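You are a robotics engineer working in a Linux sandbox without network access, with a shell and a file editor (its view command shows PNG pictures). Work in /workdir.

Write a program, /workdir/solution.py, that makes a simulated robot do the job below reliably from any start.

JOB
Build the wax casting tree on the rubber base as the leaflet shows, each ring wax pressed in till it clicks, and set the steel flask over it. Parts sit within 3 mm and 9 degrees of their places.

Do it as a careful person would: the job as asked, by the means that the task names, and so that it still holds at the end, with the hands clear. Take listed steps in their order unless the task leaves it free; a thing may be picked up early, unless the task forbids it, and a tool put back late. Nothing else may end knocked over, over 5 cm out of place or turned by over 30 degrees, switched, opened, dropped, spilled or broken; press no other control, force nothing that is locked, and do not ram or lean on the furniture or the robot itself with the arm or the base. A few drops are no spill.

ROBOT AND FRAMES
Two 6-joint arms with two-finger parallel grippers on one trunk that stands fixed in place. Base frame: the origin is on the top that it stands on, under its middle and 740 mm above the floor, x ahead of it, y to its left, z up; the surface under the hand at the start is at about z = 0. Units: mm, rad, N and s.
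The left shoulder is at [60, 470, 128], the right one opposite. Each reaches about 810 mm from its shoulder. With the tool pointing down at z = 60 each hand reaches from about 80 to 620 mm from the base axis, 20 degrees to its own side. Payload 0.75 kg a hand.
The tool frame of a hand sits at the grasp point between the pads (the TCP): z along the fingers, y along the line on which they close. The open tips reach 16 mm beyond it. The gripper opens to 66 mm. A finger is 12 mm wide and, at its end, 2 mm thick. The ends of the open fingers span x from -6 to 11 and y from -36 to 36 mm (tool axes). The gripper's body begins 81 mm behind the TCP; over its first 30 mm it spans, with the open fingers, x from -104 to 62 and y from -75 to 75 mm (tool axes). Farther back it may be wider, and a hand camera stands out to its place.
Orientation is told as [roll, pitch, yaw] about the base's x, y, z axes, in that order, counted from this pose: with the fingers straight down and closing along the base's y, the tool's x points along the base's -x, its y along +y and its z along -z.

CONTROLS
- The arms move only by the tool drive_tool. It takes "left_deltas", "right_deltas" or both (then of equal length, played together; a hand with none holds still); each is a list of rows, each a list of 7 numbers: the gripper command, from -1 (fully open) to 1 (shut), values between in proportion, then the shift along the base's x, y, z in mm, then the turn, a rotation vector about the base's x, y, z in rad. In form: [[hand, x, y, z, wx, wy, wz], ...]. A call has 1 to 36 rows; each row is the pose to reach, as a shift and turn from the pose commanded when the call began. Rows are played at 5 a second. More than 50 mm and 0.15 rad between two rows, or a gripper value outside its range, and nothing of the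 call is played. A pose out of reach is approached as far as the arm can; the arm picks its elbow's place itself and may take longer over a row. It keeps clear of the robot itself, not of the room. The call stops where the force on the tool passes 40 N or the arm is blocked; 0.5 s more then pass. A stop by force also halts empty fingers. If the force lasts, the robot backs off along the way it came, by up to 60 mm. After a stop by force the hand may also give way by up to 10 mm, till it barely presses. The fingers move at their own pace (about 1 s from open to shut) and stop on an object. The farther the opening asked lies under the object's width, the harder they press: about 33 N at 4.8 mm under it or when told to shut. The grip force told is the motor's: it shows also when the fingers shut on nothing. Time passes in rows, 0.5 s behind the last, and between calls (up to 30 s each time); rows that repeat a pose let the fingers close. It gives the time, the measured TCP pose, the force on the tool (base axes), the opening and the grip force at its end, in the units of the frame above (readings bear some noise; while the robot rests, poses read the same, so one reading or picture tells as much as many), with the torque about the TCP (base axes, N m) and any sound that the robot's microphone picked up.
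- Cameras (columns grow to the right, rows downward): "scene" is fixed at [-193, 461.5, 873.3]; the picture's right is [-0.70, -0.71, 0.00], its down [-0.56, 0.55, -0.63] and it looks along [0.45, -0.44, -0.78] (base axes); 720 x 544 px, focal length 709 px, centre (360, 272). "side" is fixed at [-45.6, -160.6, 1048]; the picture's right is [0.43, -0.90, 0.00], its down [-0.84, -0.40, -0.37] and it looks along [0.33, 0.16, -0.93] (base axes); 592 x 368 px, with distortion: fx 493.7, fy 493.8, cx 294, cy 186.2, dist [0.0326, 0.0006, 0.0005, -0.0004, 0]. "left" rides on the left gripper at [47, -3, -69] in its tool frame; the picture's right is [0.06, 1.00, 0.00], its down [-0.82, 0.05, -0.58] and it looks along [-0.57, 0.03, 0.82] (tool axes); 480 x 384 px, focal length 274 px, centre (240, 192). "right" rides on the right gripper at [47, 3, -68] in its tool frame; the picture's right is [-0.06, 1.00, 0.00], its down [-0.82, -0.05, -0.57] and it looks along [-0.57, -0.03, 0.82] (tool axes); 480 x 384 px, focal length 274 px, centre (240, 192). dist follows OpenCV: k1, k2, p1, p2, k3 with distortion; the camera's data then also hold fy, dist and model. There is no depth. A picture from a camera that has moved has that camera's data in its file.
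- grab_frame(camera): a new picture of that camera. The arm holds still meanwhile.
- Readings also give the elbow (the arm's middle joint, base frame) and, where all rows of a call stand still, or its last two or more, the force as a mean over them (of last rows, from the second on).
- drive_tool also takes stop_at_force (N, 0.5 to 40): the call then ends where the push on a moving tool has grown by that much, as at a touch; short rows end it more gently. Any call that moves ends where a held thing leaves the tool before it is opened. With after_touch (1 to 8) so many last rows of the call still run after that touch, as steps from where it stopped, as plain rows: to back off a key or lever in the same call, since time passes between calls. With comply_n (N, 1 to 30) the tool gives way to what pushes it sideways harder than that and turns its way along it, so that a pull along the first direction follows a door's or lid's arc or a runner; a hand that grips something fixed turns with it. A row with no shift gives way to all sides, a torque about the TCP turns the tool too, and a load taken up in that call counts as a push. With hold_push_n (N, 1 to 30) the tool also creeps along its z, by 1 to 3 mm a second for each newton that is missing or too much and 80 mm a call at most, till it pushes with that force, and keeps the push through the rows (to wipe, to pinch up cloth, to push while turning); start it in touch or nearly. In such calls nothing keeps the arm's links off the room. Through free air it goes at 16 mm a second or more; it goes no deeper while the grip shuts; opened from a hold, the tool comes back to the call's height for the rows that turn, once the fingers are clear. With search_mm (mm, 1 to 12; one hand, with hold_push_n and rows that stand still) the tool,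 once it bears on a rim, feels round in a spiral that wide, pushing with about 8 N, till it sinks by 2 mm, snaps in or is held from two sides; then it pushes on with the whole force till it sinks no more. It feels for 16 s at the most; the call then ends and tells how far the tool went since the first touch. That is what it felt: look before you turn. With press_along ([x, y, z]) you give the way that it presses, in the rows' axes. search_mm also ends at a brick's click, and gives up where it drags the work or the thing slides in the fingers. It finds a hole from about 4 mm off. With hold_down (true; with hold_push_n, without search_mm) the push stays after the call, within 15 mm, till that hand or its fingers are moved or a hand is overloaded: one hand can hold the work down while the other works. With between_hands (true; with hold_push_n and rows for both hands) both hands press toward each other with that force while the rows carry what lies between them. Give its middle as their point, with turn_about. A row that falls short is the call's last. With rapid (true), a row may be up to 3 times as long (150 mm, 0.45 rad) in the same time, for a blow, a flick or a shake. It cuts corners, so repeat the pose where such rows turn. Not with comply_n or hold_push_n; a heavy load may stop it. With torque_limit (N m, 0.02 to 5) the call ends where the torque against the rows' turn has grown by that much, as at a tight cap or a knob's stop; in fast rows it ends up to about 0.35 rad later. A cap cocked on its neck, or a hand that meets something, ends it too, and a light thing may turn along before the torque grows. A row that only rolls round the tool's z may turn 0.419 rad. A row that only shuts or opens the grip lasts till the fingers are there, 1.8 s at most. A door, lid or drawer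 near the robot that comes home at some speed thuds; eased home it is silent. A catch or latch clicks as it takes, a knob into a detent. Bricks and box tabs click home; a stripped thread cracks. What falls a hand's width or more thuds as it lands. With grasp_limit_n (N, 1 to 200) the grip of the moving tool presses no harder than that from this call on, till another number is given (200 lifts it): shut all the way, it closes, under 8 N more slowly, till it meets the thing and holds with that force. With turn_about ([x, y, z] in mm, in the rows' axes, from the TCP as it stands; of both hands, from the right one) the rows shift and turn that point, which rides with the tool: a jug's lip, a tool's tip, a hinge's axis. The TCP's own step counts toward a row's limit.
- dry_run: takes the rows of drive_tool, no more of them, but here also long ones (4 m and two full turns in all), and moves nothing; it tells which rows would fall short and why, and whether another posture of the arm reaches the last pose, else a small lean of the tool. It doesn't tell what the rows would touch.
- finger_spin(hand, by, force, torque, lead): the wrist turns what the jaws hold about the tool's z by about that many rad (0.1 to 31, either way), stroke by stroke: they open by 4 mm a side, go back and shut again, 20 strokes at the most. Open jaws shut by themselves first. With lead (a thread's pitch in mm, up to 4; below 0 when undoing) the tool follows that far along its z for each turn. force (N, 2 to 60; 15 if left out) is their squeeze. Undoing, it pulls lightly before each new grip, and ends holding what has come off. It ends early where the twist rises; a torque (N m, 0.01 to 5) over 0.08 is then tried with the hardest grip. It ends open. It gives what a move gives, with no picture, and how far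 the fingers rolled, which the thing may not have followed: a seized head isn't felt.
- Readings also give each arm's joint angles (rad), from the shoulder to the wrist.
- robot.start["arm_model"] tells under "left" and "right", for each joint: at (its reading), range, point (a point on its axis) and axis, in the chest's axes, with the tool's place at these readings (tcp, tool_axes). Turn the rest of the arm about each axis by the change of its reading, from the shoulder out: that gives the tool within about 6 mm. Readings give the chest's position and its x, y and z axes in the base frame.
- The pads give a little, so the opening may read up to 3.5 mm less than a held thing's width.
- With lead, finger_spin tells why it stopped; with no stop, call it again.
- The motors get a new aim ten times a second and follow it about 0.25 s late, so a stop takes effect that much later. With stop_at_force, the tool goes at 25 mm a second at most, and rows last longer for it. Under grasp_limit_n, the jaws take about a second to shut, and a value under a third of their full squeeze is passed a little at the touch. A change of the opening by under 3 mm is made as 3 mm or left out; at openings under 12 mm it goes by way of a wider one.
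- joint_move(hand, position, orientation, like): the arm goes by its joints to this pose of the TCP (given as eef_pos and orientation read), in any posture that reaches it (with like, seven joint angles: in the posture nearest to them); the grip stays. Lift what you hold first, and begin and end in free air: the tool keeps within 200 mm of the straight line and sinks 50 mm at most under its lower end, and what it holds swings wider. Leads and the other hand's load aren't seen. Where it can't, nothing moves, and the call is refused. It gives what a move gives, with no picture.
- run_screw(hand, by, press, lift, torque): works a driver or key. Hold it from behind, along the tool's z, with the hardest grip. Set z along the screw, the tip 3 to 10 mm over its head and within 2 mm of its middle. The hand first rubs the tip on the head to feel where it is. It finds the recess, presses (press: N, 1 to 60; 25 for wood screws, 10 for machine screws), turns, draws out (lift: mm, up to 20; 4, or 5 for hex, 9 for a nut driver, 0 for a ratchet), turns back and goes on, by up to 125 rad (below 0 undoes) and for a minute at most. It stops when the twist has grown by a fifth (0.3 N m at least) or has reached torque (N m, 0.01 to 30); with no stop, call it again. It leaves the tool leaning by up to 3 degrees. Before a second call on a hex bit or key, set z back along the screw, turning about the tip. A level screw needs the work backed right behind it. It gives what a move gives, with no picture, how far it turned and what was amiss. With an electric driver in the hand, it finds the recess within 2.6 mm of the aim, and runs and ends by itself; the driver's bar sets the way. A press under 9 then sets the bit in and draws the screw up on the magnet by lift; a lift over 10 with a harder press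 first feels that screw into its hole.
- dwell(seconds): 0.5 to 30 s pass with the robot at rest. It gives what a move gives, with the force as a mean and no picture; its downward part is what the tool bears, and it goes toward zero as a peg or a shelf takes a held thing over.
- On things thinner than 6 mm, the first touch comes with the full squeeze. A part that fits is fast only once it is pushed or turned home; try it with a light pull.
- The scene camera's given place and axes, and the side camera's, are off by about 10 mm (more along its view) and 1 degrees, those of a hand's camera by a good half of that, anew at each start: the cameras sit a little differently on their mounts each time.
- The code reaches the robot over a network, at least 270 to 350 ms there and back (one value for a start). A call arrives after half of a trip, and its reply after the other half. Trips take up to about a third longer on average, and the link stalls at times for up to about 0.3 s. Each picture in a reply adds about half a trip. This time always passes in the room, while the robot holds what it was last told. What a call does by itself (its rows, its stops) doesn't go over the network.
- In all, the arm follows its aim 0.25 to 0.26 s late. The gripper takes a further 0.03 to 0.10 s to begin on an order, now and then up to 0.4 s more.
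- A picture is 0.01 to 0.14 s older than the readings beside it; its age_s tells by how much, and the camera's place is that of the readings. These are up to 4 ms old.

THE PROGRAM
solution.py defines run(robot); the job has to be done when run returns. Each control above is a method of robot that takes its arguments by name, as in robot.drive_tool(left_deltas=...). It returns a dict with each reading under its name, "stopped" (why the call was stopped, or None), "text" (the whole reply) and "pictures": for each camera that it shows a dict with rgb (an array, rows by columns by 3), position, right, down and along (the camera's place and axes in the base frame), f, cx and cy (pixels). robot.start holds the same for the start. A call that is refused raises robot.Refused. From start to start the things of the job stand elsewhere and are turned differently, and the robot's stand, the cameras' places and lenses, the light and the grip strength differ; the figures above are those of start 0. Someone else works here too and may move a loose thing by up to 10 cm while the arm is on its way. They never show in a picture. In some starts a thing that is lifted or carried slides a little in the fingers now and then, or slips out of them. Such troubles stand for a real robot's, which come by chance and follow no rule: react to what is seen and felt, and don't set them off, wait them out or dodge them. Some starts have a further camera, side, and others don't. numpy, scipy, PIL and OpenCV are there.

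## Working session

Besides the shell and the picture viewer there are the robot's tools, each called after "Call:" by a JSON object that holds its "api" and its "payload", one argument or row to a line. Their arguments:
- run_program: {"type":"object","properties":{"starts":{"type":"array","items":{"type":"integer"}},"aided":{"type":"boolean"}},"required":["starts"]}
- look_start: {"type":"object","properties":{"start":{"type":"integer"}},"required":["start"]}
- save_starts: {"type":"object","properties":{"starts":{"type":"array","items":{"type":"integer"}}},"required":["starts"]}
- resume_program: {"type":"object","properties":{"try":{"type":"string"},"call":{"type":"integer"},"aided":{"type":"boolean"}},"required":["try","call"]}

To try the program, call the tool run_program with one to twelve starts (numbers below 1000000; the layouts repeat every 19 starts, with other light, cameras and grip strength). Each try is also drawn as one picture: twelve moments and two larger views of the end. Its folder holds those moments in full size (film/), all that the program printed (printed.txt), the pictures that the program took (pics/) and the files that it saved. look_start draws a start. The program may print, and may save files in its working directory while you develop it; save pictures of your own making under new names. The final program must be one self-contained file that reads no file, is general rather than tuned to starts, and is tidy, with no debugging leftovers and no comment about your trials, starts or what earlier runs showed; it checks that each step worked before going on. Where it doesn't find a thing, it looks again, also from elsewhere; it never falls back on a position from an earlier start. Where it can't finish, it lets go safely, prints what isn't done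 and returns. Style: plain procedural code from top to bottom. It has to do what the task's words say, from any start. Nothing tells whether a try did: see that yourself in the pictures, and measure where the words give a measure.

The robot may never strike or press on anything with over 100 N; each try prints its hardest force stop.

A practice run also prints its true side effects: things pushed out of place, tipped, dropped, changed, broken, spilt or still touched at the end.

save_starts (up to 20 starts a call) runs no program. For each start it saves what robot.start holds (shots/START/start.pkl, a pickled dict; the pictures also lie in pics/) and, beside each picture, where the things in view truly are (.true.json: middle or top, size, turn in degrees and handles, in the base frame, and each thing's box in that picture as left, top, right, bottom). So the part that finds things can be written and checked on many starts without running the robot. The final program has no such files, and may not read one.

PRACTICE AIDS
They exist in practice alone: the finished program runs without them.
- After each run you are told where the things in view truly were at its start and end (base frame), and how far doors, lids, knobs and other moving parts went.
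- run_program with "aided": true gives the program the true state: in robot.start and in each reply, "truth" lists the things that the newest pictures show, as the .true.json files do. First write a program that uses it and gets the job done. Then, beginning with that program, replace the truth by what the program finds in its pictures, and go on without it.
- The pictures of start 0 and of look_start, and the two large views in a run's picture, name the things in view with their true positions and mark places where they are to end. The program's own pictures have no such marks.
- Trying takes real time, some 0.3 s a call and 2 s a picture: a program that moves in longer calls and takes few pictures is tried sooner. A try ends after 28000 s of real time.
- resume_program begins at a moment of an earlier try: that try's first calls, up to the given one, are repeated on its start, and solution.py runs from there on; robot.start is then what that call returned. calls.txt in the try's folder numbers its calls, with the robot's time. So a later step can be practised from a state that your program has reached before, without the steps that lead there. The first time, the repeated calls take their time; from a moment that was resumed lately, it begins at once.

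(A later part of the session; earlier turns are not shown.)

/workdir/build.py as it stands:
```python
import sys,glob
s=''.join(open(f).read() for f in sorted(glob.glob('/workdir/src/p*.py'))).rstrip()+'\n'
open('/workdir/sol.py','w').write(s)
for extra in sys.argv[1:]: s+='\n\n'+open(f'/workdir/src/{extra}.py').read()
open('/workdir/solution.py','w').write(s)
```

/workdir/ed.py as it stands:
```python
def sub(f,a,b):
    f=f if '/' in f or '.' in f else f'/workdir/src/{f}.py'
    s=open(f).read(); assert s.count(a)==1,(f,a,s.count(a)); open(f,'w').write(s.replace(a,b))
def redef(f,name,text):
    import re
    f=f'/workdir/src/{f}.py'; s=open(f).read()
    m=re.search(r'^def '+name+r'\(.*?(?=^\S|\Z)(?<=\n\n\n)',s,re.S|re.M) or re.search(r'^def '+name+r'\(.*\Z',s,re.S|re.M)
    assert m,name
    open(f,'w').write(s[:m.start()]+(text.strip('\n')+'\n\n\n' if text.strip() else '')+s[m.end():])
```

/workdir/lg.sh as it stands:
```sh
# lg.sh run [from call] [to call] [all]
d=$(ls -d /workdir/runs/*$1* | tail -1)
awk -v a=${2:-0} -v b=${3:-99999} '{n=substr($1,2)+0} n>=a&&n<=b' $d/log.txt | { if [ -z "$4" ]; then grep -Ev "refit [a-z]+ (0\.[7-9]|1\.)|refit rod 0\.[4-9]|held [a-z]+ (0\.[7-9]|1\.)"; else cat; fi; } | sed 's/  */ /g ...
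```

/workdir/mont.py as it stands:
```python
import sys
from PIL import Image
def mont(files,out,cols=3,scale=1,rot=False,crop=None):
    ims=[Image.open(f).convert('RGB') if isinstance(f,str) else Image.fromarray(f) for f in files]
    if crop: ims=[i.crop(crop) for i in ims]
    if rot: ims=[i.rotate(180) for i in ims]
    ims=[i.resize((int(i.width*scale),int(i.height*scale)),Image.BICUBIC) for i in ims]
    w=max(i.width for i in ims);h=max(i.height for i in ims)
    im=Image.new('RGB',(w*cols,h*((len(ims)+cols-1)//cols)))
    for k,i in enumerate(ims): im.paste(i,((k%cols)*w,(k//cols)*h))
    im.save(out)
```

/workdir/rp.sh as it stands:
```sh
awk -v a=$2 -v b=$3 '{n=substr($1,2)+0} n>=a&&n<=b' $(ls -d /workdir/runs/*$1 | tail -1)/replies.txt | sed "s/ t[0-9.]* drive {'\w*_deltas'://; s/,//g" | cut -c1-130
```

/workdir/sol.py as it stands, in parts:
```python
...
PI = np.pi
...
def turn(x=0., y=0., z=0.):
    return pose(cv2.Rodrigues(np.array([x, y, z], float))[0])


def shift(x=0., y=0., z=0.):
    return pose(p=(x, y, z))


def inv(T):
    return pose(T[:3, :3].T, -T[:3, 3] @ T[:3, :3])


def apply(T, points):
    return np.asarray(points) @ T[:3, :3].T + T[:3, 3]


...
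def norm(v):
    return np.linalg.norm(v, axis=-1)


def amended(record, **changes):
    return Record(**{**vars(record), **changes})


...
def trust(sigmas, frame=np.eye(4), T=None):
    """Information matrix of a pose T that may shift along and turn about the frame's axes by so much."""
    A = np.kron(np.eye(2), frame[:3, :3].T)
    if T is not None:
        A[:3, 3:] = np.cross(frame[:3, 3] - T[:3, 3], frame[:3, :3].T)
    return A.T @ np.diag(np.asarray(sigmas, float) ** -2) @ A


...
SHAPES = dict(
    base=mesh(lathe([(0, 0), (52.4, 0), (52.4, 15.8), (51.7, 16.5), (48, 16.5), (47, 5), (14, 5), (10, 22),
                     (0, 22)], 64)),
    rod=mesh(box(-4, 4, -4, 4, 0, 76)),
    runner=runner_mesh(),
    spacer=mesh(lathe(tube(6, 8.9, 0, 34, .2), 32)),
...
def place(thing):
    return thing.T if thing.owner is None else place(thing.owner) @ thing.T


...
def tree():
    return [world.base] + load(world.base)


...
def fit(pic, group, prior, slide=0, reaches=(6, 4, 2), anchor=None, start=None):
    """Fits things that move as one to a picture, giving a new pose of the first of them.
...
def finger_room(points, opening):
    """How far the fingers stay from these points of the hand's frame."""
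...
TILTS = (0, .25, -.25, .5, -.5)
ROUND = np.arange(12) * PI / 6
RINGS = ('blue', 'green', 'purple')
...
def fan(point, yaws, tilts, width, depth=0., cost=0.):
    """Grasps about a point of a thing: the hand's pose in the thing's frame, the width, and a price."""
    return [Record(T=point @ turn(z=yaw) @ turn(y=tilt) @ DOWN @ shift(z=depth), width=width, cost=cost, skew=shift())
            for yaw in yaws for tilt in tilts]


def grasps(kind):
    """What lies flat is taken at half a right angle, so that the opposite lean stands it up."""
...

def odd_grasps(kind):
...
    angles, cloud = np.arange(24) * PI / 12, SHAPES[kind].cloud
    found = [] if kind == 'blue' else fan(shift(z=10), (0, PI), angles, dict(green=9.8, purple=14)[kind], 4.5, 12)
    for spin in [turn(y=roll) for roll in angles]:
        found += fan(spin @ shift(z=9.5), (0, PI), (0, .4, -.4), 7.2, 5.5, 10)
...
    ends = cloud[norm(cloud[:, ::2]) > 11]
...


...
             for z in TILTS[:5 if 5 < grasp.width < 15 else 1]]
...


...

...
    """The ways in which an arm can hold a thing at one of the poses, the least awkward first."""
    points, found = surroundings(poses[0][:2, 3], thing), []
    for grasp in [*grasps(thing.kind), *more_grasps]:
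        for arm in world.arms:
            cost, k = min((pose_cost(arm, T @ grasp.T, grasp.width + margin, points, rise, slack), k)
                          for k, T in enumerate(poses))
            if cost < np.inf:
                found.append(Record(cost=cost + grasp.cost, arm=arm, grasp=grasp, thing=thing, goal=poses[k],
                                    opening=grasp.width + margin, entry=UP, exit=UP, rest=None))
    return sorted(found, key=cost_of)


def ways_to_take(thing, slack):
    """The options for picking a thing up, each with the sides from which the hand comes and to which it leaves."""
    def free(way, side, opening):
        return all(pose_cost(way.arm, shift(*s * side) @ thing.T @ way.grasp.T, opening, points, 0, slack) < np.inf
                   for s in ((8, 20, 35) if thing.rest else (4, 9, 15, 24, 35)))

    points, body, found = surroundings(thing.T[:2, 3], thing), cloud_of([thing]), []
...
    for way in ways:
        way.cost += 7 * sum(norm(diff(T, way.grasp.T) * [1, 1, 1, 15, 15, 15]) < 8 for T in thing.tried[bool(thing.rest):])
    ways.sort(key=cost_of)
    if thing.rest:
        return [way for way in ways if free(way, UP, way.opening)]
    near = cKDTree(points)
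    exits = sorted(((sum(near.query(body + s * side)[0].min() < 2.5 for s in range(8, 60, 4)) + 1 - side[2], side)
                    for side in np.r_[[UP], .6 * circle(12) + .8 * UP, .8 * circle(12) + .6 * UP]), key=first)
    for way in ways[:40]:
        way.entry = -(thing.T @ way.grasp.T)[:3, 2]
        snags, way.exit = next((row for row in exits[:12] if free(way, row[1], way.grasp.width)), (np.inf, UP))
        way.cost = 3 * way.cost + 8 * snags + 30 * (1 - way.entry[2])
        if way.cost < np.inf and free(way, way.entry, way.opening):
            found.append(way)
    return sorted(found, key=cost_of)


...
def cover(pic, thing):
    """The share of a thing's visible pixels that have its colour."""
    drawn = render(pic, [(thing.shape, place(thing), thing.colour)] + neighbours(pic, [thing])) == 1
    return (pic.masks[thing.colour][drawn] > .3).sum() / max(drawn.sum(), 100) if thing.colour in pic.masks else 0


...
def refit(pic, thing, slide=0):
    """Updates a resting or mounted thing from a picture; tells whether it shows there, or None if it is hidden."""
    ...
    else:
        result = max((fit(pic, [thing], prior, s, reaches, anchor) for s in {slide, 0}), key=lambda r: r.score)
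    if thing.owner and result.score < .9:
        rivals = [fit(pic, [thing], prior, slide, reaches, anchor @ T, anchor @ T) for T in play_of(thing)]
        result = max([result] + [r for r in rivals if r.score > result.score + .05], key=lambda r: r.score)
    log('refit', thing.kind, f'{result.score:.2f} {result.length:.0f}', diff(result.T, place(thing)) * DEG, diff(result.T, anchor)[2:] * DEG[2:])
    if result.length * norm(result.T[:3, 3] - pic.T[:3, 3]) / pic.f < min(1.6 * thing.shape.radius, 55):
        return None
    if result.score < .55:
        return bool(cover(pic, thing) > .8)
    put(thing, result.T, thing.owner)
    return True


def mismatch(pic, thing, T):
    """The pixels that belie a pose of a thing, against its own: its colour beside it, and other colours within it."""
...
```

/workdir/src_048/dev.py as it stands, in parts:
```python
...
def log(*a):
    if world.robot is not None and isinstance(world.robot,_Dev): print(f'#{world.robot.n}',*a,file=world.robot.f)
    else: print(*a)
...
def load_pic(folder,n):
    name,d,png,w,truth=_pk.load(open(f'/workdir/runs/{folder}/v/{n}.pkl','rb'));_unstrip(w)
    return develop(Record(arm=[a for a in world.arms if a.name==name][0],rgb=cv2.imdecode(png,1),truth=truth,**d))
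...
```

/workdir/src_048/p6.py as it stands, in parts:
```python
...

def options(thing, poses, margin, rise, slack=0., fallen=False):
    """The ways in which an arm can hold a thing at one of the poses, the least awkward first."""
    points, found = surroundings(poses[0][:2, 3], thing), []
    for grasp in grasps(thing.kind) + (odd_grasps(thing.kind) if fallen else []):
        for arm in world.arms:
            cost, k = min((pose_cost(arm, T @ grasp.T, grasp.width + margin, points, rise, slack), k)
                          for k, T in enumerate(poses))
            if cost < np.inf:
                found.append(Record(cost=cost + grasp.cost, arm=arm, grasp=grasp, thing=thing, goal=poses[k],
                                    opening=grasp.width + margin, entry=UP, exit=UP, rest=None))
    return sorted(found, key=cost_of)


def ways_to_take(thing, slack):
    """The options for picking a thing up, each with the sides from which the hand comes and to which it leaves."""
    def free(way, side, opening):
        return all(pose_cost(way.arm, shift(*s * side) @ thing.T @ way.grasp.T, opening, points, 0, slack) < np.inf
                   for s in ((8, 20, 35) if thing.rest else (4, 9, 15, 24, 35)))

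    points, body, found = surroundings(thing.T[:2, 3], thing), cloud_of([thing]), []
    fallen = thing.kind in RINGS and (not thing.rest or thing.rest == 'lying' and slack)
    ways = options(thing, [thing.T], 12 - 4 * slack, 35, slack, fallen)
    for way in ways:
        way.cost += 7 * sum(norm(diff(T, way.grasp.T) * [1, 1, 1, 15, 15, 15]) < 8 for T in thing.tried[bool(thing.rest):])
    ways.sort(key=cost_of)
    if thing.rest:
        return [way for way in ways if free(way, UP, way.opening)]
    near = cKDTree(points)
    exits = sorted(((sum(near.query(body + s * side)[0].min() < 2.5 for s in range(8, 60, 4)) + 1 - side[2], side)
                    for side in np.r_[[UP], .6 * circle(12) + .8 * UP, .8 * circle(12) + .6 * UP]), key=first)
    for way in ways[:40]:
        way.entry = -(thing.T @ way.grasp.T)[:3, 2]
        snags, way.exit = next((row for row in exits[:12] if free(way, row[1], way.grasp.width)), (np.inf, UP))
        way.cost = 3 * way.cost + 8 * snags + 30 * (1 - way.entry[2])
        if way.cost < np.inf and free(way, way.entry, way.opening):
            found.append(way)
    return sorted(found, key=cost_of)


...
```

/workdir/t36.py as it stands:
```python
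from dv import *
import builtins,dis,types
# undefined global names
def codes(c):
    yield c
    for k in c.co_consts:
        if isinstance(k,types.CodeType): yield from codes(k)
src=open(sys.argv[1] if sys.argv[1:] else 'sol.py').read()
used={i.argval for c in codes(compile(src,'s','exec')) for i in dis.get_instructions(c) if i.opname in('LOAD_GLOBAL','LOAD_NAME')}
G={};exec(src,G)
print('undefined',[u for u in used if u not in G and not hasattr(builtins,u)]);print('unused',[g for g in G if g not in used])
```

```bash
cd /workdir && ./py - <<'E'
from ed import *
redef('p6','odd_grasps','''def odd_grasps(kind):
    """More ways to take a fallen ring, wherever stem and head leave room: across it, or by its wall, faces or head."""
    angles, cloud = np.arange(24) * PI / 12, SHAPES[kind].cloud
    found = [] if kind == 'blue' else fan(shift(z=10), (0, PI), angles, dict(green=9.8, purple=14)[kind], 4.5, 12)
    for spin in [turn(y=roll) for roll in angles]:
        found += fan(spin @ shift(z=9.5), (0, PI), (0, .4, -.4), 7.2, 5.5, 10)
        for depth, price in ((1.9, 10), (0, 15)):
            found += fan(spin, [PI / 2], angles, 21.3, .5 + .8 * depth, price + 6 * abs(spin[2, 0]))
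            found += fan(spin @ shift(x=9.2), ROUND[3::6], angles[abs(np.sin(angles)) > .7], 4.8, depth, price + 10)
    ends = cloud[norm(cloud[:, ::2]) > 11]
    return [grasp for grasp in found if finger_room(apply(inv(grasp.T), ends), grasp.width) > -.4]


def skewed(kind, square):
    """These grasps of a ring, with the fingers also set at it askew; it turns to them as they close."""
    found = [amended(grasp, T=grasp.T @ turn(x, 0, z), skew=turn(x, 0, z), cost=grasp.cost + 20 * np.hypot(x, z))
             for grasp in square for x in TILTS[:5 if grasp.width < 8 else 3]
             for z in TILTS[:5 if 5 < grasp.width < 15 else 1]]
    return [grasp for grasp in found if finger_room(apply(inv(grasp.T), SHAPES[kind].cloud), grasp.width + 8) > 0]
''')
sub('p6','''def options(thing, poses, margin, rise, slack=0., fallen=False):''','''def options(thing, poses, margin, rise, slack=0., more_grasps=()):''')
sub('p6','''grasps(thing.kind) + (odd_grasps(thing.kind) if fallen else []):''','''[*grasps(thing.kind), *more_grasps]:''')
sub('p6','''    fallen = thing.kind in RINGS and (not thing.rest or thing.rest == 'lying' and slack)
    ways = options(thing, [thing.T], 12 - 4 * slack, 35, slack, fallen)
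''','''    odd = odd_grasps(thing.kind) if thing.kind in RINGS and (not thing.rest or thing.rest == 'lying' and slack) else []
    ways = options(thing, [thing.T], 12 - 4 * slack, 35, slack, odd if thing.rest else skewed(thing.kind, odd))
''')
E
python3 build.py dev full; ./py t49.py | cut -c1-190
```

```text
046_start111 az16 w-83 1 w5 c203 lean0.9 side-0.7 ex0.8 room1.2 | 10 w7 c128 lean0.5 side-0.2 ex0.8 room0.7 | 28 w7 c116 lean0.6 side-0.2 ex0.6 room-1.1 13s
flat az72 w-117 0 | 0 | 2 w5 c154 lean0.4 side-0.3 ex0.8 room-1.1 11s
flat az29 w-161 0 | 0 | 8 w21 c173 lean0.7 side-0.2 ex0.6 room-1.1 11s
flat az10 w-90 0 | 0 | 9 w21 c157 lean0.7 side-0.3 ex0.8 room-1.2 10s
edge az29 w19 0 | 0 | 0 13s
edge az23 w-77 0 | 0 | 12 w7 c116 lean0.5 side0.4 ex0.8 room0.1 11s
edge az80 w160 7 w7 c132 lean0.7 side-0.2 ex0.8 room1.6 | 30 w7 c107 lean0.8 side0.0 ex0.8 room0.8 | 39 w7 c92 lean0.8 side0.0 ex0.8 room0.4 16s
045_start101 az51 w-34 5 w7 c105 lean0.6 side0.2 ex0.8 room3.2 | 6 w7 c102 lean0.6 side0.2 ex0.8 room3.2 | 14 w7 c98 lean0.6 side0.1 ex0.8 room2.3 19s
flat az72 w-103 0 | 0 | 0 14s
flat az29 w-147 0 | 0 | 0 15s
flat az10 w-75 0 | 0 | 5 w21 c162 lean0.7 side-0.3 ex0.6 room-1.2 14s
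edge az29 w34 0 | 12 w7 c110 lean0.5 side-0.4 ex0.8 room1.1 | 34 w7 c104 lean0.5 side-0.4 ex0.8 room1.8 15s
edge az23 w-63 0 | 0 | 4 w7 c124 lean0.5 side0.4 ex0.8 room-1.1 15s
edge az30 w-145 0 | 4 w14 c187 lean0.5 side-0.2 ex0.6 room0.0 | 26 w14 c126 lean0.8 side-0.2 ex0.6 room-1.0 23s
045_start100 az20 w-20 0 | 2 w7 c108 lean0.8 side-0.1 ex0.8 room-0.0 | 21 w7 c102 lean0.8 side-0.1 ex0.8 room-0.6 16s
flat az72 w32 0 | 1 w21 c183 lean0.5 side0.2 ex0.6 room0.2 | 5 w21 c115 lean0.3 side0.0 ex0.6 room-1.4 18s
flat az29 w-12 0 | 0 | 9 w21 c149 lean0.6 side0.2 ex0.6 room-1.3 14s
flat az10 w60 0 | 0 | 23 w5 c159 lean0.5 side-0.5 ex0.8 room-0.1 20s
edge az29 w169 0 | 38 w7 c108 lean0.5 side0.5 ex0.8 room0.7 | 40 w7 c101 lean0.5 side0.5 ex0.8 room1.7 18s
edge az10 w-30 12 w7 c109 lean0.4 side-0.1 ex0.8 room1.8 | 26 w7 c82 lean0.4 side0.1 ex0.8 room2.3 | 35 w7 c68 lean0.4 side0.0 ex0.8 room-0.1 19s
edge az23 w72 0 | 2 w5 c180 lean1.0 side-0.7 ex0.8 room0.2 | 8 w7 c107 lean0.9 side-0.0 ex0.8 room-0.4 20s
```

```bash
cd /workdir && cat > t50.py <<'E'
# score and mismatch of mounted rings
from dv import *
import dv,re
dv.log=lambda *a:None
R=[]
for f in sys.argv[1:]:
    L=[l for l in open(f'runs/{f}/log.txt') if re.match(r'#\d+ refit (blue|green|purple) 0\.[5-7]',l) and float(l.split()[3])>=.55]
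    for n in sorted({int(l.split()[0][1:]) for l in L}):
        pic=load_pic(f,n)
        for t in tree():
            r=refit(pic,t,6 if t.owner else 25)
            if t.kind in RINGS and r:
                q=fit(pic,[t],trust([.1]*3+[.002]*3),0,(2,))
                if q.score<.8: R.append((round(mismatch(pic,t,place(t)),2),f[-3:],n,t.kind[:3],round(q.score,2),round(cover(pic,t),2),float(t.clicks)))
R.sort(reverse=True);print(len(R))
for r in R[:32]: print(*r)
E
./py t50.py 048_start118 048_start119 048_start122 048_start131 048_start136 048_start130
```

```text
79
0.27 118 599 pur 0.56 0.78 0.0
0.26 118 600 pur 0.57 0.78 0.0
0.22 118 611 pur 0.69 0.82 0.0
0.2 118 608 pur 0.55 0.6 0.0
0.19 118 619 pur 0.58 0.59 0.0
0.14 136 788 blu 0.56 0.35 1.0
0.09 118 593 blu 0.66 0.63 1.0
0.06 131 708 blu 0.61 0.68 1.0
0.06 119 588 gre 0.63 0.81 1.0
0.05 130 806 gre 0.69 0.67 1.0
0.05 119 586 gre 0.73 0.83 1.0
0.04 136 788 blu 0.7 0.59 1.0
0.04 119 598 gre 0.71 0.84 1.0
0.04 118 646 gre 0.8 0.75 1.0
0.03 131 677 blu 0.74 0.72 1.0
0.03 130 806 gre 0.79 0.67 1.0
0.03 130 722 gre 0.71 0.78 1.0
0.03 118 628 gre 0.76 0.62 1.0
0.02 131 605 gre 0.76 0.74 0.0
0.02 130 722 gre 0.8 0.86 0.0
0.02 130 722 gre 0.69 0.88 0.0
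0.02 119 598 gre 0.76 0.86 1.0
0.02 119 598 gre 0.73 0.88 1.0
0.02 119 588 gre 0.75 0.87 0.0
0.02 119 586 gre 0.78 0.88 0.0
0.02 118 703 blu 0.76 0.8 1.0
0.01 136 788 gre 0.75 0.72 1.0
0.01 136 788 gre 0.73 0.9 1.0
0.01 136 786 gre 0.74 0.89 1.0
0.01 136 786 gre 0.73 0.73 1.0
0.01 136 786 gre 0.7 0.9 1.0
0.01 136 769 blu 0.7 0.83 1.0
```

```bash
cd /workdir && ./py - <<'E'
from ed import *
sub('p7','''    if result.score < .55:
        return bool(cover(pic, thing) > .8)
''','''    unsure = thing.owner and thing.kind in RINGS and thing.clicks < 1 and result.score < .75
    if unsure and mismatch(pic, thing, result.T) > .12:
        return False
    if result.score < .55:
        return bool(cover(pic, thing) > .8)
''')
s=open('src/drop.py').read()
a=s.index('_todo={');b=s.index('_rng=')
s=s[:a]+"_todo=[['green4s'],['purple1s'],['blue4s','green2s']][_K%3]\n"+s[b:]
open('src/drop.py','w').write(s.replace('n>1200','n>1400'))
E
python3 build.py dev full drop; ./py t36.py
```

```text
undefined ['checkpoint', 'log', 'DEG']
unused ['__builtins__', '__doc__', 'run']
```

Call:
{"api": "run_program", "payload": {
  "starts": [140,141,142,143,144,145,146,147,148,149]
}}

```text
start 140: the program ran to its end; ended at 2133 s after 947 calls; force stops 0; side effects: none; picture: runs/049_start140/film.png
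truly, at the start (base frame, mm): rubber sprue base middle [288.0, 36.0, 11.0], turned 93.0 degrees; red sprue rod middle [360.0, 120.0, 42.0], turned -90.0 degrees; orange wax runner middle [347.0, 263.0, 6.0], turned -83.0 degrees; red wax spacer middle [364.0, -229.0, 17.0], turned 88.0 degrees; yellow wax runner middle [344.0, 358.0, 6.0], turned 106.0 degrees; steel casting flask middle [417.0, -138.0, 60.0], turned -56.0 degrees; blue ring wax middle [270.0, 310.0, 25.0], turned 0.0 degrees; blue ring wax middle [270.0, 270.0, 25.0], turned 0.0 degrees; blue ring wax middle [270.0, 230.0, 25.0], turned 0.0 degrees; blue ring wax middle [270.0, 190.0, 25.0], turned 0.0 degrees; green ring wax middle [411.0, -358.0, 4.0], turned -42.0 degrees; green ring wax middle [188.0, -21.0, 4.0], turned -5.0 degrees; green ring wax middle [437.0, -290.0, 4.0], turned -4.0 degrees; green ring wax middle [242.0, -420.0, 4.0], turned 19.0 degrees; purple ring wax middle [309.0, -141.0, 5.0], turned -160.0 degrees; casting leaflet middle [601.0, -13.0, 133.0], turned -89.0 degrees
truly, at the end (base frame, mm): rubber sprue base middle [295.0, 47.0, 11.0], turned 94.0 degrees; red sprue rod middle [295.0, 47.0, 44.0], turned -89.0 degrees; orange wax runner middle [295.0, 47.0, 28.0], turned 93.0 degrees; red wax spacer middle [295.0, 47.0, 51.0], turned 95.0 degrees; yellow wax runner middle [295.0, 47.0, 74.0], turned 93.0 degrees; steel casting flask middle [294.0, 48.0, 66.0], turned 6.0 degrees; blue ring wax middle [322.0, 49.0, 43.0], turned -87.0 degrees; blue ring wax middle [267.0, 46.0, 43.0], turned 96.0 degrees; blue ring wax middle [293.0, 75.0, 43.0], turned -86.0 degrees; blue ring wax middle [296.0, 20.0, 43.0], turned -89.0 degrees; green ring wax middle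 [267.0, 46.0, 89.0], turned 95.0 degrees; green ring wax middle [294.0, 74.0, 89.0], turned 94.0 degrees; green ring wax middle [322.0, 48.0, 89.0], turned 94.0 degrees; green ring wax middle [296.0, 20.0, 89.0], turned 92.0 degrees; purple ring wax middle [295.0, 47.0, 93.0], turned 95.0 degrees
Setback: test drop.
Setback: the fingers did not close on the blue ring.
Setback: the fingers did not close on the blue ring.
Setback: the blue ring does not show where it was.
Setback: the fingers did not close on the blue ring.
Setback: the blue ring does not show where it was.
Setback: test drop.
The tree stands in its flask.

start 141: the program ran to its end; ended at 796 s after 413 calls; force stops 7, the hardest at 52 N; side effects: none; picture: runs/049_start141/film.png
truly, at the start (base frame, mm): rubber sprue base middle [144.0, -42.0, 11.0], turned 70.0 degrees; red sprue rod middle [260.0, 120.0, 42.0], turned -90.0 degrees; orange wax runner middle [118.0, 102.0, 6.0], turned 103.0 degrees; red wax spacer middle [237.0, -233.0, 17.0], turned 73.0 degrees; yellow wax runner middle [458.0, 329.0, 6.0], turned 65.0 degrees; steel casting flask middle [284.0, -135.0, 60.0], turned -71.0 degrees; blue ring wax middle [170.0, 310.0, 25.0], turned 0.0 degrees; blue ring wax middle [170.0, 270.0, 25.0], turned 0.0 degrees; blue ring wax middle [170.0, 230.0, 25.0], turned 0.0 degrees; blue ring wax middle [170.0, 190.0, 25.0], turned 0.0 degrees; green ring wax middle [43.0, -216.0, 4.0], turned -161.0 degrees; green ring wax middle [264.0, -6.0, 4.0], turned 29.0 degrees; green ring wax middle [228.0, 73.0, 4.0], turned 108.0 degrees; green ring wax middle [244.0, -341.0, 4.0], turned 14.0 degrees; purple ring wax middle [278.0, 161.0, 5.0], turned 102.0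 degrees; casting leaflet middle [481.0, -91.0, 133.0], turned -90.0 degrees
truly, at the end (base frame, mm): rubber sprue base middle [144.0, -43.0, 11.0], turned 70.0 degrees; red sprue rod middle [144.0, -43.0, 44.0], turned -111.0 degrees; orange wax runner middle [144.0, -43.0, 28.0], turned 69.0 degrees; red wax spacer middle [144.0, -43.0, 51.0], turned -8.0 degrees; yellow wax runner middle [539.0, 270.0, 6.0], turned 63.0 degrees; steel casting flask middle [284.0, -135.0, 60.0], turned -71.0 degrees; blue ring wax middle [154.0, -17.0, 43.0], turned 158.0 degrees; blue ring wax middle [170.0, -53.0, 43.0], turned -24.0 degrees; blue ring wax middle [119.0, -33.0, 43.0], turned -23.0 degrees; blue ring wax middle [134.0, -68.0, 43.0], turned -21.0 degrees; green ring wax middle [43.0, -216.0, 4.0], turned -161.0 degrees; green ring wax middle [264.0, -6.0, 4.0], turned 29.0 degrees; green ring wax middle [228.0, 73.0, 4.0], turned 108.0 degrees; green ring wax middle [244.0, -341.0, 4.0], turned 14.0 degrees; purple ring wax middle [278.0, 161.0, 5.0], turned 102.0 degrees; casting leaflet middle [481.0, -91.0, 133.0], turned -90.0 degrees
Setback: the yellow runner does not show where it was.
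Setback: the left arm did not get there: stopped in row 11 (left hand): the force on the tool passed its limit at 50 N (the readings are from after the stop); the commanded pose is now the measured one.
Setback: the left arm did not get there: stopped in row 11 (left hand): the force on the tool passed its limit at 46 N (the readings are from after the stop); the commanded pose is now the measured one.
Setback: the left arm did not get there: stopped in row 11 (left hand): the force on the tool passed its limit at 47 N (the readings are from after the stop); the commanded pose is now the measured one.
Setback: the left arm did not get there: stopped in row 11 (left hand): the force on the tool passed its limit at 52 N (the readings are from after the stop); the commanded pose is now the measured one.
Setback: the left arm did not get there: stopped in row 11 (left hand): the force on the tool passed its limit at 50 N (the readings are from after the stop); the commanded pose is now the measured one.
Setback: the left arm did not get there: stopped in row 11 (left hand): the force on the tool passed its limit at 51 N (the readings are from after the stop); the commanded pose is now the measured one.
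Setback: the left arm did not get there: stopped in row 11 (left hand): the force on the tool passed its limit at 47 N (the readings are from after the stop); the commanded pose is now the measured one.
Not done; still to be seated: 1 steel flask, 1 yellow runner, 4 green ring, 1 purple ring.

start 142: the program ran to its end; ended at 1409 s after 692 calls; force stops 0; side effects: none; picture: runs/049_start142/film.png
truly, at the start (base frame, mm): rubber sprue base middle [213.0, 15.0, 11.0], turned -101.0 degrees; red sprue rod middle [360.0, 120.0, 42.0], turned -90.0 degrees; orange wax runner middle [429.0, 319.0, 6.0], turned -30.0 degrees; red wax spacer middle [371.0, -36.0, 17.0], turned 87.0 degrees; yellow wax runner middle [173.0, 368.0, 6.0], turned -79.0 degrees; steel casting flask middle [331.0, -206.0, 60.0], turned -77.0 degrees; blue ring wax middle [270.0, 310.0, 25.0], turned 0.0 degrees; blue ring wax middle [270.0, 270.0, 25.0], turned 0.0 degrees; blue ring wax middle [270.0, 230.0, 25.0], turned 0.0 degrees; blue ring wax middle [270.0, 190.0, 25.0], turned 0.0 degrees; green ring wax middle [265.0, -83.0, 4.0], turned -62.0 degrees; green ring wax middle [207.0, -271.0, 4.0], turned 158.0 degrees; green ring wax middle [311.0, -411.0, 4.0], turned -66.0 degrees; green ring wax middle [102.0, -323.0, 4.0], turned 106.0 degrees; purple ring wax middle [402.0, -309.0, 5.0], turned 169.0 degrees; casting leaflet middle [608.0, -51.0, 133.0], turned -95.0 degrees
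truly, at the end (base frame, mm): rubber sprue base middle [213.0, 15.0, 11.0], turned -102.0 degrees; red sprue rod middle [213.0, 16.0, 44.0], turned 79.0 degrees; orange wax runner middle [213.0, 16.0, 28.0], turned -102.0 degrees; red wax spacer middle [213.0, 16.0, 51.0], turned -7.0 degrees; yellow wax runner middle [213.0, 15.0, 74.0], turned 169.0 degrees; steel casting flask middle [213.0, 15.0, 66.0], turned -58.0 degrees; blue ring wax middle [186.0, 21.0, 43.0], turned 78.0 degrees; blue ring wax middle [240.0, 10.0, 43.0], turned -100.0 degrees; blue ring wax middle [207.0, -11.0, 43.0], turned 79.0 degrees; blue ring wax middle [219.0, 43.0, 43.0], turned -100.0 degrees; green ring wax middle [186.0, 21.0, 89.0], turned -102.0 degrees; green ring wax middle [240.0, 10.0, 89.0], turned -101.0 degrees; green ring wax middle [208.0, -12.0, 89.0], turned -100.0 degrees; green ring wax middle [218.0, 42.0, 89.0], turned -102.0 degrees; purple ring wax middle [213.0, 16.0, 93.0], turned 77.0 degrees
Setback: test drop.
The tree stands in its flask.

start 143: the program ran to its end; ended at 1761 s after 876 calls; force stops 0; side effects: none; picture: runs/049_start143/film.png
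truly, at the start (base frame, mm): rubber sprue base middle [260.0, 67.0, 11.0], turned 78.0 degrees; red sprue rod middle [360.0, 120.0, 42.0], turned -90.0 degrees; orange wax runner middle [392.0, 13.0, 6.0], turned 100.0 degrees; red wax spacer middle [271.0, -460.0, 17.0], turned -15.0 degrees; yellow wax runner middle [405.0, 218.0, 6.0], turned 20.0 degrees; steel casting flask middle [377.0, -188.0, 60.0], turned -143.0 degrees; blue ring wax middle [270.0, 310.0, 25.0], turned 0.0 degrees; blue ring wax middle [270.0, 270.0, 25.0], turned 0.0 degrees; blue ring wax middle [270.0, 230.0, 25.0], turned 0.0 degrees; blue ring wax middle [270.0, 190.0, 25.0], turned 0.0 degrees; green ring wax middle [232.0, -75.0, 4.0], turned 132.0 degrees; green ring wax middle [161.0, -271.0, 4.0], turned -105.0 degrees; green ring wax middle [442.0, -313.0, 4.0], turned 132.0 degrees; green ring wax middle [171.0, -132.0, 4.0], turned 123.0 degrees; purple ring wax middle [393.0, -79.0, 5.0], turned 127.0 degrees; casting leaflet middle [576.0, 82.0, 133.0], turned -91.0 degrees
truly, at the end (base frame, mm): rubber sprue base middle [261.0, 65.0, 11.0], turned 78.0 degrees; red sprue rod middle [261.0, 65.0, 44.0], turned -104.0 degrees; orange wax runner middle [261.0, 65.0, 28.0], turned -14.0 degrees; red wax spacer middle [261.0, 65.0, 51.0], turned -94.0 degrees; yellow wax runner middle [261.0, 65.0, 74.0], turned -14.0 degrees; steel casting flask middle [261.0, 65.0, 66.0], turned -155.0 degrees; blue ring wax middle [288.0, 58.0, 43.0], turned -104.0 degrees; blue ring wax middle [234.0, 72.0, 43.0], turned 73.0 degrees; blue ring wax middle [268.0, 92.0, 43.0], turned -106.0 degrees; blue ring wax middle [254.0, 39.0, 43.0], turned 75.0 degrees; green ring wax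 middle [254.0, 38.0, 89.0], turned 74.0 degrees; green ring wax middle [288.0, 58.0, 89.0], turned 74.0 degrees; green ring wax middle [268.0, 91.0, 89.0], turned 73.0 degrees; green ring wax middle [234.0, 71.0, 89.0], turned -106.0 degrees; purple ring wax middle [261.0, 65.0, 93.0], turned -103.0 degrees
Setback: test drop.
Setback: test drop.
The tree stands in its flask.

start 144: the program ran to its end; ended at 2278 s after 1025 calls; force stops 0; side effects: none; picture: runs/049_start144/film.png
truly, at the start (base frame, mm): rubber sprue base middle [307.0, 3.0, 11.0], turned -108.0 degrees; red sprue rod middle [260.0, 120.0, 42.0], turned -90.0 degrees; orange wax runner middle [350.0, 119.0, 6.0], turned 89.0 degrees; red wax spacer middle [314.0, -196.0, 17.0], turned 164.0 degrees; yellow wax runner middle [240.0, 248.0, 6.0], turned -25.0 degrees; steel casting flask middle [73.0, -257.0, 60.0], turned 34.0 degrees; blue ring wax middle [170.0, 310.0, 25.0], turned 0.0 degrees; blue ring wax middle [170.0, 270.0, 25.0], turned 0.0 degrees; blue ring wax middle [170.0, 230.0, 25.0], turned 0.0 degrees; blue ring wax middle [170.0, 190.0, 25.0], turned 0.0 degrees; green ring wax middle [260.0, -269.0, 4.0], turned -165.0 degrees; green ring wax middle [209.0, -261.0, 4.0], turned 151.0 degrees; green ring wax middle [122.0, 27.0, 4.0], turned 128.0 degrees; green ring wax middle [204.0, 7.0, 4.0], turned 64.0 degrees; purple ring wax middle [187.0, -391.0, 5.0], turned -63.0 degrees; casting leaflet middle [511.0, -56.0, 133.0], turned -87.0 degrees
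truly, at the end (base frame, mm): rubber sprue base middle [309.0, 4.0, 11.0], turned -108.0 degrees; red sprue rod middle [309.0, 5.0, 44.0], turned 162.0 degrees; orange wax runner middle [309.0, 5.0, 28.0], turned -108.0 degrees; red wax spacer middle [309.0, 5.0, 51.0], turned 112.0 degrees; yellow wax runner middle [309.0, 5.0, 74.0], turned 162.0 degrees; steel casting flask middle [309.0, 5.0, 66.0], turned -133.0 degrees; blue ring wax middle [301.0, -21.0, 43.0], turned 72.0 degrees; blue ring wax middle [318.0, 31.0, 43.0], turned 73.0 degrees; blue ring wax middle [283.0, 13.0, 43.0], turned -106.0 degrees; blue ring wax middle [335.0, -4.0, 43.0], turned -107.0 degrees; green ring wax middle [301.0, -21.0, 89.0], turned 71.0 degrees; green ring wax middle [283.0, 13.0, 89.0], turned -108.0 degrees; green ring wax middle [335.0, -4.0, 89.0], turned 72.0 degrees; green ring wax middle [318.0, 31.0, 89.0], turned 70.0 degrees; purple ring wax middle [309.0, 5.0, 93.0], turned 71.0 degrees
Setback: the blue ring does not show where it was.
Setback: the blue ring does not show where it was.
Setback: the fingers did not get around the blue ring.
Setback: the blue ring cannot be mounted the way that it is held.
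Setback: test drop.
The tree stands in its flask.

start 145: the program ran to its end; ended at 2584 s after 1100 calls; force stops 0; side effects: none; picture: runs/049_start145/film.png
truly, at the start (base frame, mm): rubber sprue base middle [316.0, -34.0, 11.0], turned 159.0 degrees; red sprue rod middle [360.0, 120.0, 42.0], turned -90.0 degrees; orange wax runner middle [202.0, 185.0, 6.0], turned -84.0 degrees; red wax spacer middle [209.0, -114.0, 17.0], turned -157.0 degrees; yellow wax runner middle [444.0, 362.0, 6.0], turned 11.0 degrees; steel casting flask middle [382.0, -316.0, 60.0], turned -3.0 degrees; blue ring wax middle [270.0, 310.0, 25.0], turned 0.0 degrees; blue ring wax middle [270.0, 270.0, 25.0], turned 0.0 degrees; blue ring wax middle [270.0, 230.0, 25.0], turned 0.0 degrees; blue ring wax middle [270.0, 190.0, 25.0], turned 0.0 degrees; green ring wax middle [373.0, -140.0, 4.0], turned -7.0 degrees; green ring wax middle [325.0, 70.0, 4.0], turned 57.0 degrees; green ring wax middle [309.0, -412.0, 4.0], turned -65.0 degrees; green ring wax middle [165.0, -238.0, 4.0], turned 99.0 degrees; purple ring wax middle [237.0, -419.0, 5.0], turned -44.0 degrees; casting leaflet middle [537.0, 38.0, 133.0], turned -89.0 degrees
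truly, at the end (base frame, mm): rubber sprue base middle [316.0, -33.0, 11.0], turned 160.0 degrees; red sprue rod middle [316.0, -33.0, 44.0], turned 72.0 degrees; orange wax runner middle [316.0, -33.0, 28.0], turned 162.0 degrees; red wax spacer middle [316.0, -32.0, 51.0], turned 115.0 degrees; yellow wax runner middle [316.0, -33.0, 74.0], turned 72.0 degrees; steel casting flask middle [317.0, -33.0, 66.0], turned 11.0 degrees; blue ring wax middle [325.0, -6.0, 43.0], turned 71.0 degrees; blue ring wax middle [308.0, -59.0, 43.0], turned 67.0 degrees; blue ring wax middle [290.0, -24.0, 43.0], turned -109.0 degrees; blue ring wax middle [342.0, -41.0, 43.0], turned -109.0 degrees; green ring wax middle [307.0, -59.0, 89.0], turned 68.0 degrees; green ring wax middle [325.0, -7.0, 89.0], turned 69.0 degrees; green ring wax middle [290.0, -25.0, 89.0], turned 69.0 degrees; green ring wax middle [342.0, -42.0, 89.0], turned 72.0 degrees; purple ring wax middle [316.0, -33.0, 93.0], turned -113.0 degrees
Setback: the blue ring does not show where it was.
Setback: the blue ring does not show where it was.
Setback: the blue ring does not show where it was.
Setback: the blue ring does not show where it was.
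Setback: the fingers did not close on the blue ring.
Setback: the blue ring does not show where it was.
Setback: test drop.
The tree stands in its flask.

start 146: the program ran to its end; ended at 2071 s after 930 calls; force stops 0; side effects: none; picture: runs/049_start146/film.png
truly, at the start (base frame, mm): rubber sprue base middle [242.0, 31.0, 11.0], turned -56.0 degrees; red sprue rod middle [360.0, 120.0, 42.0], turned -90.0 degrees; orange wax runner middle [384.0, -35.0, 6.0], turned -78.0 degrees; red wax spacer middle [300.0, -204.0, 17.0], turned -32.0 degrees; yellow wax runner middle [308.0, 419.0, 6.0], turned 75.0 degrees; steel casting flask middle [223.0, -437.0, 60.0], turned 34.0 degrees; blue ring wax middle [270.0, 310.0, 25.0], turned 0.0 degrees; blue ring wax middle [270.0, 270.0, 25.0], turned 0.0 degrees; blue ring wax middle [270.0, 230.0, 25.0], turned 0.0 degrees; blue ring wax middle [270.0, 190.0, 25.0], turned 0.0 degrees; green ring wax middle [354.0, -223.0, 4.0], turned -59.0 degrees; green ring wax middle [133.0, -82.0, 4.0], turned -122.0 degrees; green ring wax middle [460.0, -226.0, 4.0], turned 109.0 degrees; green ring wax middle [441.0, -141.0, 4.0], turned -21.0 degrees; purple ring wax middle [217.0, -228.0, 5.0], turned -28.0 degrees; casting leaflet middle [605.0, -30.0, 133.0], turned -89.0 degrees
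truly, at the end (base frame, mm): rubber sprue base middle [245.0, 26.0, 11.0], turned -56.0 degrees; red sprue rod middle [245.0, 26.0, 44.0], turned 122.0 degrees; orange wax runner middle [245.0, 26.0, 28.0], turned 123.0 degrees; red wax spacer middle [245.0, 26.0, 51.0], turned -81.0 degrees; yellow wax runner middle [245.0, 26.0, 74.0], turned 32.0 degrees; steel casting flask middle [245.0, 26.0, 66.0], turned -82.0 degrees; blue ring wax middle [230.0, 49.0, 43.0], turned 31.0 degrees; blue ring wax middle [260.0, 3.0, 43.0], turned 36.0 degrees; blue ring wax middle [222.0, 11.0, 43.0], turned 34.0 degrees; blue ring wax middle [268.0, 41.0, 43.0], turned -147.0 degrees; green ring wax middle [222.0, 11.0, 89.0], turned -149.0 degrees; green ring wax middle [260.0, 3.0, 89.0], turned 35.0 degrees; green ring wax middle [268.0, 41.0, 89.0], turned -144.0 degrees; green ring wax middle [230.0, 49.0, 89.0], turned -150.0 degrees; purple ring wax middle [245.0, 26.0, 93.0], turned 32.0 degrees
Setback: test drop.
Setback: test drop.
Setback: the green ring does not show where it was.
Setback: the fingers did not close on the green ring.
Setback: the green ring does not show where it was.
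Setback: the green ring does not show where it was.
The tree stands in its flask.

start 147: the program ran to its end; ended at 2042 s after 961 calls; force stops 0; side effects: none; picture: runs/049_start147/film.png
truly, at the start (base frame, mm): rubber sprue base middle [339.0, -172.0, 11.0], turned -32.0 degrees; red sprue rod middle [360.0, 120.0, 42.0], turned -90.0 degrees; orange wax runner middle [416.0, 253.0, 6.0], turned 62.0 degrees; red wax spacer middle [199.0, -89.0, 17.0], turned -25.0 degrees; yellow wax runner middle [305.0, 451.0, 6.0], turned 140.0 degrees; steel casting flask middle [408.0, -383.0, 60.0], turned -165.0 degrees; blue ring wax middle [270.0, 310.0, 25.0], turned 0.0 degrees; blue ring wax middle [270.0, 270.0, 25.0], turned 0.0 degrees; blue ring wax middle [270.0, 230.0, 25.0], turned 0.0 degrees; blue ring wax middle [270.0, 190.0, 25.0], turned 0.0 degrees; green ring wax middle [183.0, -367.0, 4.0], turned -101.0 degrees; green ring wax middle [91.0, -21.0, 4.0], turned -172.0 degrees; green ring wax middle [274.0, -27.0, 4.0], turned 114.0 degrees; green ring wax middle [168.0, -261.0, 4.0], turned 111.0 degrees; purple ring wax middle [438.0, 70.0, 5.0], turned 133.0 degrees; casting leaflet middle [601.0, 21.0, 133.0], turned -94.0 degrees
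truly, at the end (base frame, mm): rubber sprue base middle [342.0, -176.0, 11.0], turned -31.0 degrees; red sprue rod middle [342.0, -176.0, 44.0], turned 149.0 degrees; red wax spacer middle [342.0, -175.0, 51.0], turned -114.0 degrees; yellow wax runner middle [342.0, -176.0, 74.0], turned 147.0 degrees; steel casting flask middle [341.0, -177.0, 66.0], turned -106.0 degrees; blue ring wax middle [355.0, -152.0, 43.0], turned -121.0 degrees; blue ring wax middle [318.0, -162.0, 43.0], turned -119.0 degrees; blue ring wax middle [328.0, -200.0, 43.0], turned -120.0 degrees; blue ring wax middle [366.0, -190.0, 43.0], turned -121.0 degrees; green ring wax middle [319.0, -161.0, 89.0], turned 57.0 degrees; green ring wax middle [357.0, -153.0, 89.0], turned 59.0 degrees; green ring wax middle [365.0, -191.0, 89.0], turned 60.0 degrees; green ring wax middle [327.0, -199.0, 89.0], turned 57.0 degrees; purple ring wax middle [342.0, -176.0, 93.0], turned 55.0 degrees
Setback: the orange runner does not show where it was.
Setback: test drop.
Setback: the fingers did not close on the green ring.
Setback: the fingers have no room around the green ring.
The tree stands in its flask.

start 148: the program ran to its end; ended at 1469 s after 707 calls; force stops 0; side effects: none; picture: runs/049_start148/film.png
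truly, at the start (base frame, mm): rubber sprue base middle [322.0, -74.0, 11.0], turned 94.0 degrees; red sprue rod middle [360.0, 120.0, 42.0], turned -90.0 degrees; orange wax runner middle [113.0, 195.0, 6.0], turned 62.0 degrees; red wax spacer middle [221.0, -425.0, 17.0], turned -93.0 degrees; yellow wax runner middle [177.0, -13.0, 6.0], turned 32.0 degrees; steel casting flask middle [185.0, -309.0, 60.0], turned 106.0 degrees; blue ring wax middle [270.0, 310.0, 25.0], turned 0.0 degrees; blue ring wax middle [270.0, 270.0, 25.0], turned 0.0 degrees; blue ring wax middle [270.0, 230.0, 25.0], turned 0.0 degrees; blue ring wax middle [270.0, 190.0, 25.0], turned 0.0 degrees; green ring wax middle [327.0, -293.0, 4.0], turned 28.0 degrees; green ring wax middle [330.0, -191.0, 4.0], turned 120.0 degrees; green ring wax middle [135.0, -127.0, 4.0], turned -63.0 degrees; green ring wax middle [454.0, -274.0, 4.0], turned 129.0 degrees; purple ring wax middle [449.0, -21.0, 5.0], turned 123.0 degrees; casting leaflet middle [612.0, -2.0, 133.0], turned -94.0 degrees
truly, at the end (base frame, mm): rubber sprue base middle [323.0, -73.0, 11.0], turned 94.0 degrees; red sprue rod middle [323.0, -73.0, 44.0], turned -176.0 degrees; orange wax runner middle [323.0, -73.0, 28.0], turned -86.0 degrees; red wax spacer middle [323.0, -73.0, 51.0], turned -156.0 degrees; yellow wax runner middle [323.0, -73.0, 74.0], turned 94.0 degrees; steel casting flask middle [323.0, -73.0, 66.0], turned -75.0 degrees; blue ring wax middle [296.0, -75.0, 43.0], turned 93.0 degrees; blue ring wax middle [325.0, -101.0, 43.0], turned 93.0 degrees; blue ring wax middle [321.0, -46.0, 43.0], turned -88.0 degrees; blue ring wax middle [351.0, -72.0, 43.0], turned -89.0 degrees; green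 ring wax middle [325.0, -101.0, 89.0], turned 96.0 degrees; green ring wax middle [296.0, -75.0, 89.0], turned 94.0 degrees; green ring wax middle [351.0, -71.0, 89.0], turned 96.0 degrees; purple ring wax middle [323.0, -73.0, 93.0], turned -86.0 degrees
Setback: test drop.
The tree stands in its flask.

start 149: the program ran to its end; ended at 2278 s after 1041 calls; force stops 0; side effects: none; picture: runs/049_start149/film.png
truly, at the start (base frame, mm): rubber sprue base middle [385.0, -159.0, 11.0], turned -10.0 degrees; red sprue rod middle [360.0, 120.0, 42.0], turned -90.0 degrees; orange wax runner middle [104.0, 284.0, 6.0], turned 112.0 degrees; red wax spacer middle [152.0, 0.0, 17.0], turned -1.0 degrees; yellow wax runner middle [420.0, 301.0, 6.0], turned -158.0 degrees; steel casting flask middle [387.0, -401.0, 60.0], turned -75.0 degrees; blue ring wax middle [270.0, 310.0, 25.0], turned 0.0 degrees; blue ring wax middle [270.0, 270.0, 25.0], turned 0.0 degrees; blue ring wax middle [270.0, 230.0, 25.0], turned 0.0 degrees; blue ring wax middle [270.0, 190.0, 25.0], turned 0.0 degrees; green ring wax middle [416.0, 50.0, 4.0], turned -59.0 degrees; green ring wax middle [295.0, -59.0, 4.0], turned 45.0 degrees; green ring wax middle [182.0, -359.0, 4.0], turned -126.0 degrees; green ring wax middle [363.0, -301.0, 4.0], turned 111.0 degrees; purple ring wax middle [236.0, 107.0, 5.0], turned 130.0 degrees; casting leaflet middle [590.0, -50.0, 133.0], turned -89.0 degrees
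truly, at the end (base frame, mm): rubber sprue base middle [387.0, -157.0, 11.0], turned -10.0 degrees; red sprue rod middle [387.0, -156.0, 44.0], turned 170.0 degrees; orange wax runner middle [387.0, -156.0, 28.0], turned -100.0 degrees; red wax spacer middle [387.0, -156.0, 51.0], turned 179.0 degrees; yellow wax runner middle [387.0, -156.0, 74.0], turned -100.0 degrees; steel casting flask middle [387.0, -156.0, 66.0], turned -87.0 degrees; blue ring wax middle [360.0, -152.0, 43.0], turned 82.0 degrees; blue ring wax middle [382.0, -184.0, 43.0], turned 74.0 degrees; blue ring wax middle [391.0, -129.0, 43.0], turned 79.0 degrees; blue ring wax middle [414.0, -161.0, 43.0], turned -103.0 degrees; green ring wax middle [414.0, -161.0, 89.0], turned 78.0 degrees; green ring wax middle [382.0, -183.0, 89.0], turned -98.0 degrees; green ring wax middle [360.0, -151.0, 89.0], turned 80.0 degrees; green ring wax middle [392.0, -129.0, 89.0], turned 81.0 degrees; purple ring wax middle [387.0, -156.0, 93.0], turned 78.0 degrees
Setback: test drop.
Setback: test drop.
Setback: the green ring does not show where it was.
Setback: the purple ring cannot be mounted the way that it is held.
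The tree stands in its flask.
```

```bash
cd /workdir; ./lg.sh 049_start141 315 375 all | grep -v "refit \(base\|rod\|blue\|green\|spacer\)" | cut -c1-170 | head -30; ./rp.sh 049_start141 335 362 | cut -c1-150
```

```text
#315 refit runner 0.80 331 [0.25 0.92 -0.43 -0.71 0.42 -0.24] [0.1 0.07 0.22 -0.24]
#315 ASKEW? blue [0.9 -0.03 0.11 0.17 0.66 -1.3 ] -0.9783789873074583
#315 ASKEW? blue [-0.06 -0.46 0.13 0.64 -0.2 -1.09] -0.7645703178727996
#317 refit runner 0.95 369 [-0.07 0.11 0.13 0.17 0.14 0.04] [0.23 0.25 0.36 0.04]
#319 PRESS [0. 0. 0. 0. 0. 0.] [0.5 5.1 10.4] None
#320 PRESS [0.03 0.09 -0.11 0.27 -0.1 -0.29] [1.32 4.98 13.85] None
#321 PRESS [0.01 -0.03 -0.11 0.27 -0.1 0.12] [-0.11 -1. 14.61] None
#322 PRESS [-0.05 -0.47 -0.21 0.12 -0.17 0.12] [-0.81 -3.01 16.4 ] None
#323 PRESS [-0.15 -0.58 -0.31 0.07 -0.15 0. ] [-0.44 -1.94 20.99] None
#324 PRESS [0.08 -0.82 -0.3 -0.08 -0.22 0.12] [-1.64 -5.32 22.55] None
#325 PRESS [0.36 -0.85 -1.29 -0.19 -0.17 0.12] [-1.55 -5.35 24.2 ] snap, snap
#328 refit runner 0.90 301 [0.23 -0.03 -0.09 -0.45 -0.21 -0.52] [0.14 -0.2 0.14 -0.52]
#328 ASKEW? blue [0.6 -0.01 -0.09 0.29 0.08 -1.19] -0.39108425258629803
#328 PLAN spacer right 8 None [136.3 -43.61 33.93] 17.8 [0. 0. -1.] [0. 0. 1.]
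#337 gripped spacer 17.9 8.6 [-1.26 0.35 -0.87 0.03 -0.14 -0.07]
#340 held spacer 0.77 259 0.000 [0.18 -0.08 -0.22 0.2 -0.36 -0.17]
#340 CHECKPOINT picked real 932s sim 654s
#342 held spacer 0.91 259 0.000 [0.34 -0.07 -0.26 0.15 -0.13 0.05]
#344 held spacer 0.88 259 0.000 [0.35 -0.05 -0.23 0.11 -0.07 0.03]
#344 PEEK [9. -7.5 0. ]
#350 held spacer 0.89 241 0.000 [0.42 -0.05 -0.28 0.14 -0.1 0.01]
#350 PECK spacer [-0.16 -1.47 -8.03 -0.43 -0. 0.02] [-1.2 -8.3 -1.1]
#351 SLIDE spacer [0.1 -0.02 19.8 -0.23 0.03 -0.04] [-0.2 0.8 4.2]
#352 SLIDE spacer [0.1 0.1 0.03 -0.17 0.03 0.03] [-0.2 0.9 6.2]
#355 CHECKPOINT mounted real 965s sim 683s
#355 PLAN runner left 7 None [136.33 -43.65 68.38] 23.4 [0. -0. -1.] [0. 0. 1.]
#359 refit runner 0.84 635 [0.81 -0.17 -1.29 -0.08 0.25 -0.27] [-1.29 -0.08 0.25 -0.27]
#361 refit runner 0.00 689 [0. 0. 0. 0.08 -0.25 0. ] [0. -0. -0. 0.]
#361 SETBACK the yellow runner does not show where it was 
#361 CHECKPOINT setback real 982s sim 699s
#336 3} [237.1 -227.9 33.4] F[0.5 -0.4 4.5] o29.4 g0.0 
#337 2 'grasp_limit_n': 7} [236.6 -228.6 32.1] F[0.2 -0.7 3.9] o17.9 g8.6 
#338 2 'grasp_limit_n': 12} [236.6 -228.6 32.1] F[0.4 -0.6 4.2] o17.9 g9.8 
#339 8} [236.9 -228.4 63.9] F[1.0 0.4 -6.7] o17.9 g9.8 
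#341 19} [143.6 -41.3 150.7] F[0.9 0.1 3.5] o17.9 g9.3 
#343 7} [151.3 -47.5 125.8] F[0.1 -2.8 1.4] o17.9 g9.6 
#345 5} [142.2 -41.3 123.3] F[-2.0 -7.5 -0.3] o17.9 g9.8 
#346 3} [142.7 -41.7 117.4] F[-0.1 1.0 4.4] o17.9 g9.3 
#347 3} [142.2 -41.2 117.1] F[-2.6 -8.9 -0.8] o17.9 g9.8 
#348 6} [142.0 -41.7 110.2] F[0.0 1.1 3.9] o17.9 g10.1 
#349 4} [142.2 -42.3 105.8] F[-1.2 -8.3 -1.1] o17.9 g9.5 
#351 9} [142.5 -41.2 85.6] F[-0.2 0.8 4.2] o17.9 g9.8 
#352 9} [142.6 -41.1 65.8] F[-0.2 0.9 6.2] o17.9 g9.3 
#353 2} [142.6 -41.1 65.9] F[-0.1 -1.5 0.2] o27.9 g0.0 
#354 15} [142.5 -41.0 115.0] F[0.9 3.3 -6.4] o27.9 g0.1 
#356 2} [354.0 447.5 261.1] F[0.9 0.2 -0.7] o35.5 g0.1 
#357 19} [348.9 -455.0 256.1] F[8.8 1.1 3.9] o27.9 g0.0 
#358 10} [462.8 325.8 71.4] F[1.5 -0.8 3.7] o35.5 g0.0 
#360 7} [460.8 325.8 41.6] F[1.1 -0.4 4.4] o35.5 g0.0 
#362 8} [460.9 325.1 72.1] F[0.1 0.5 -6.1] o35.5 g0.0 
```

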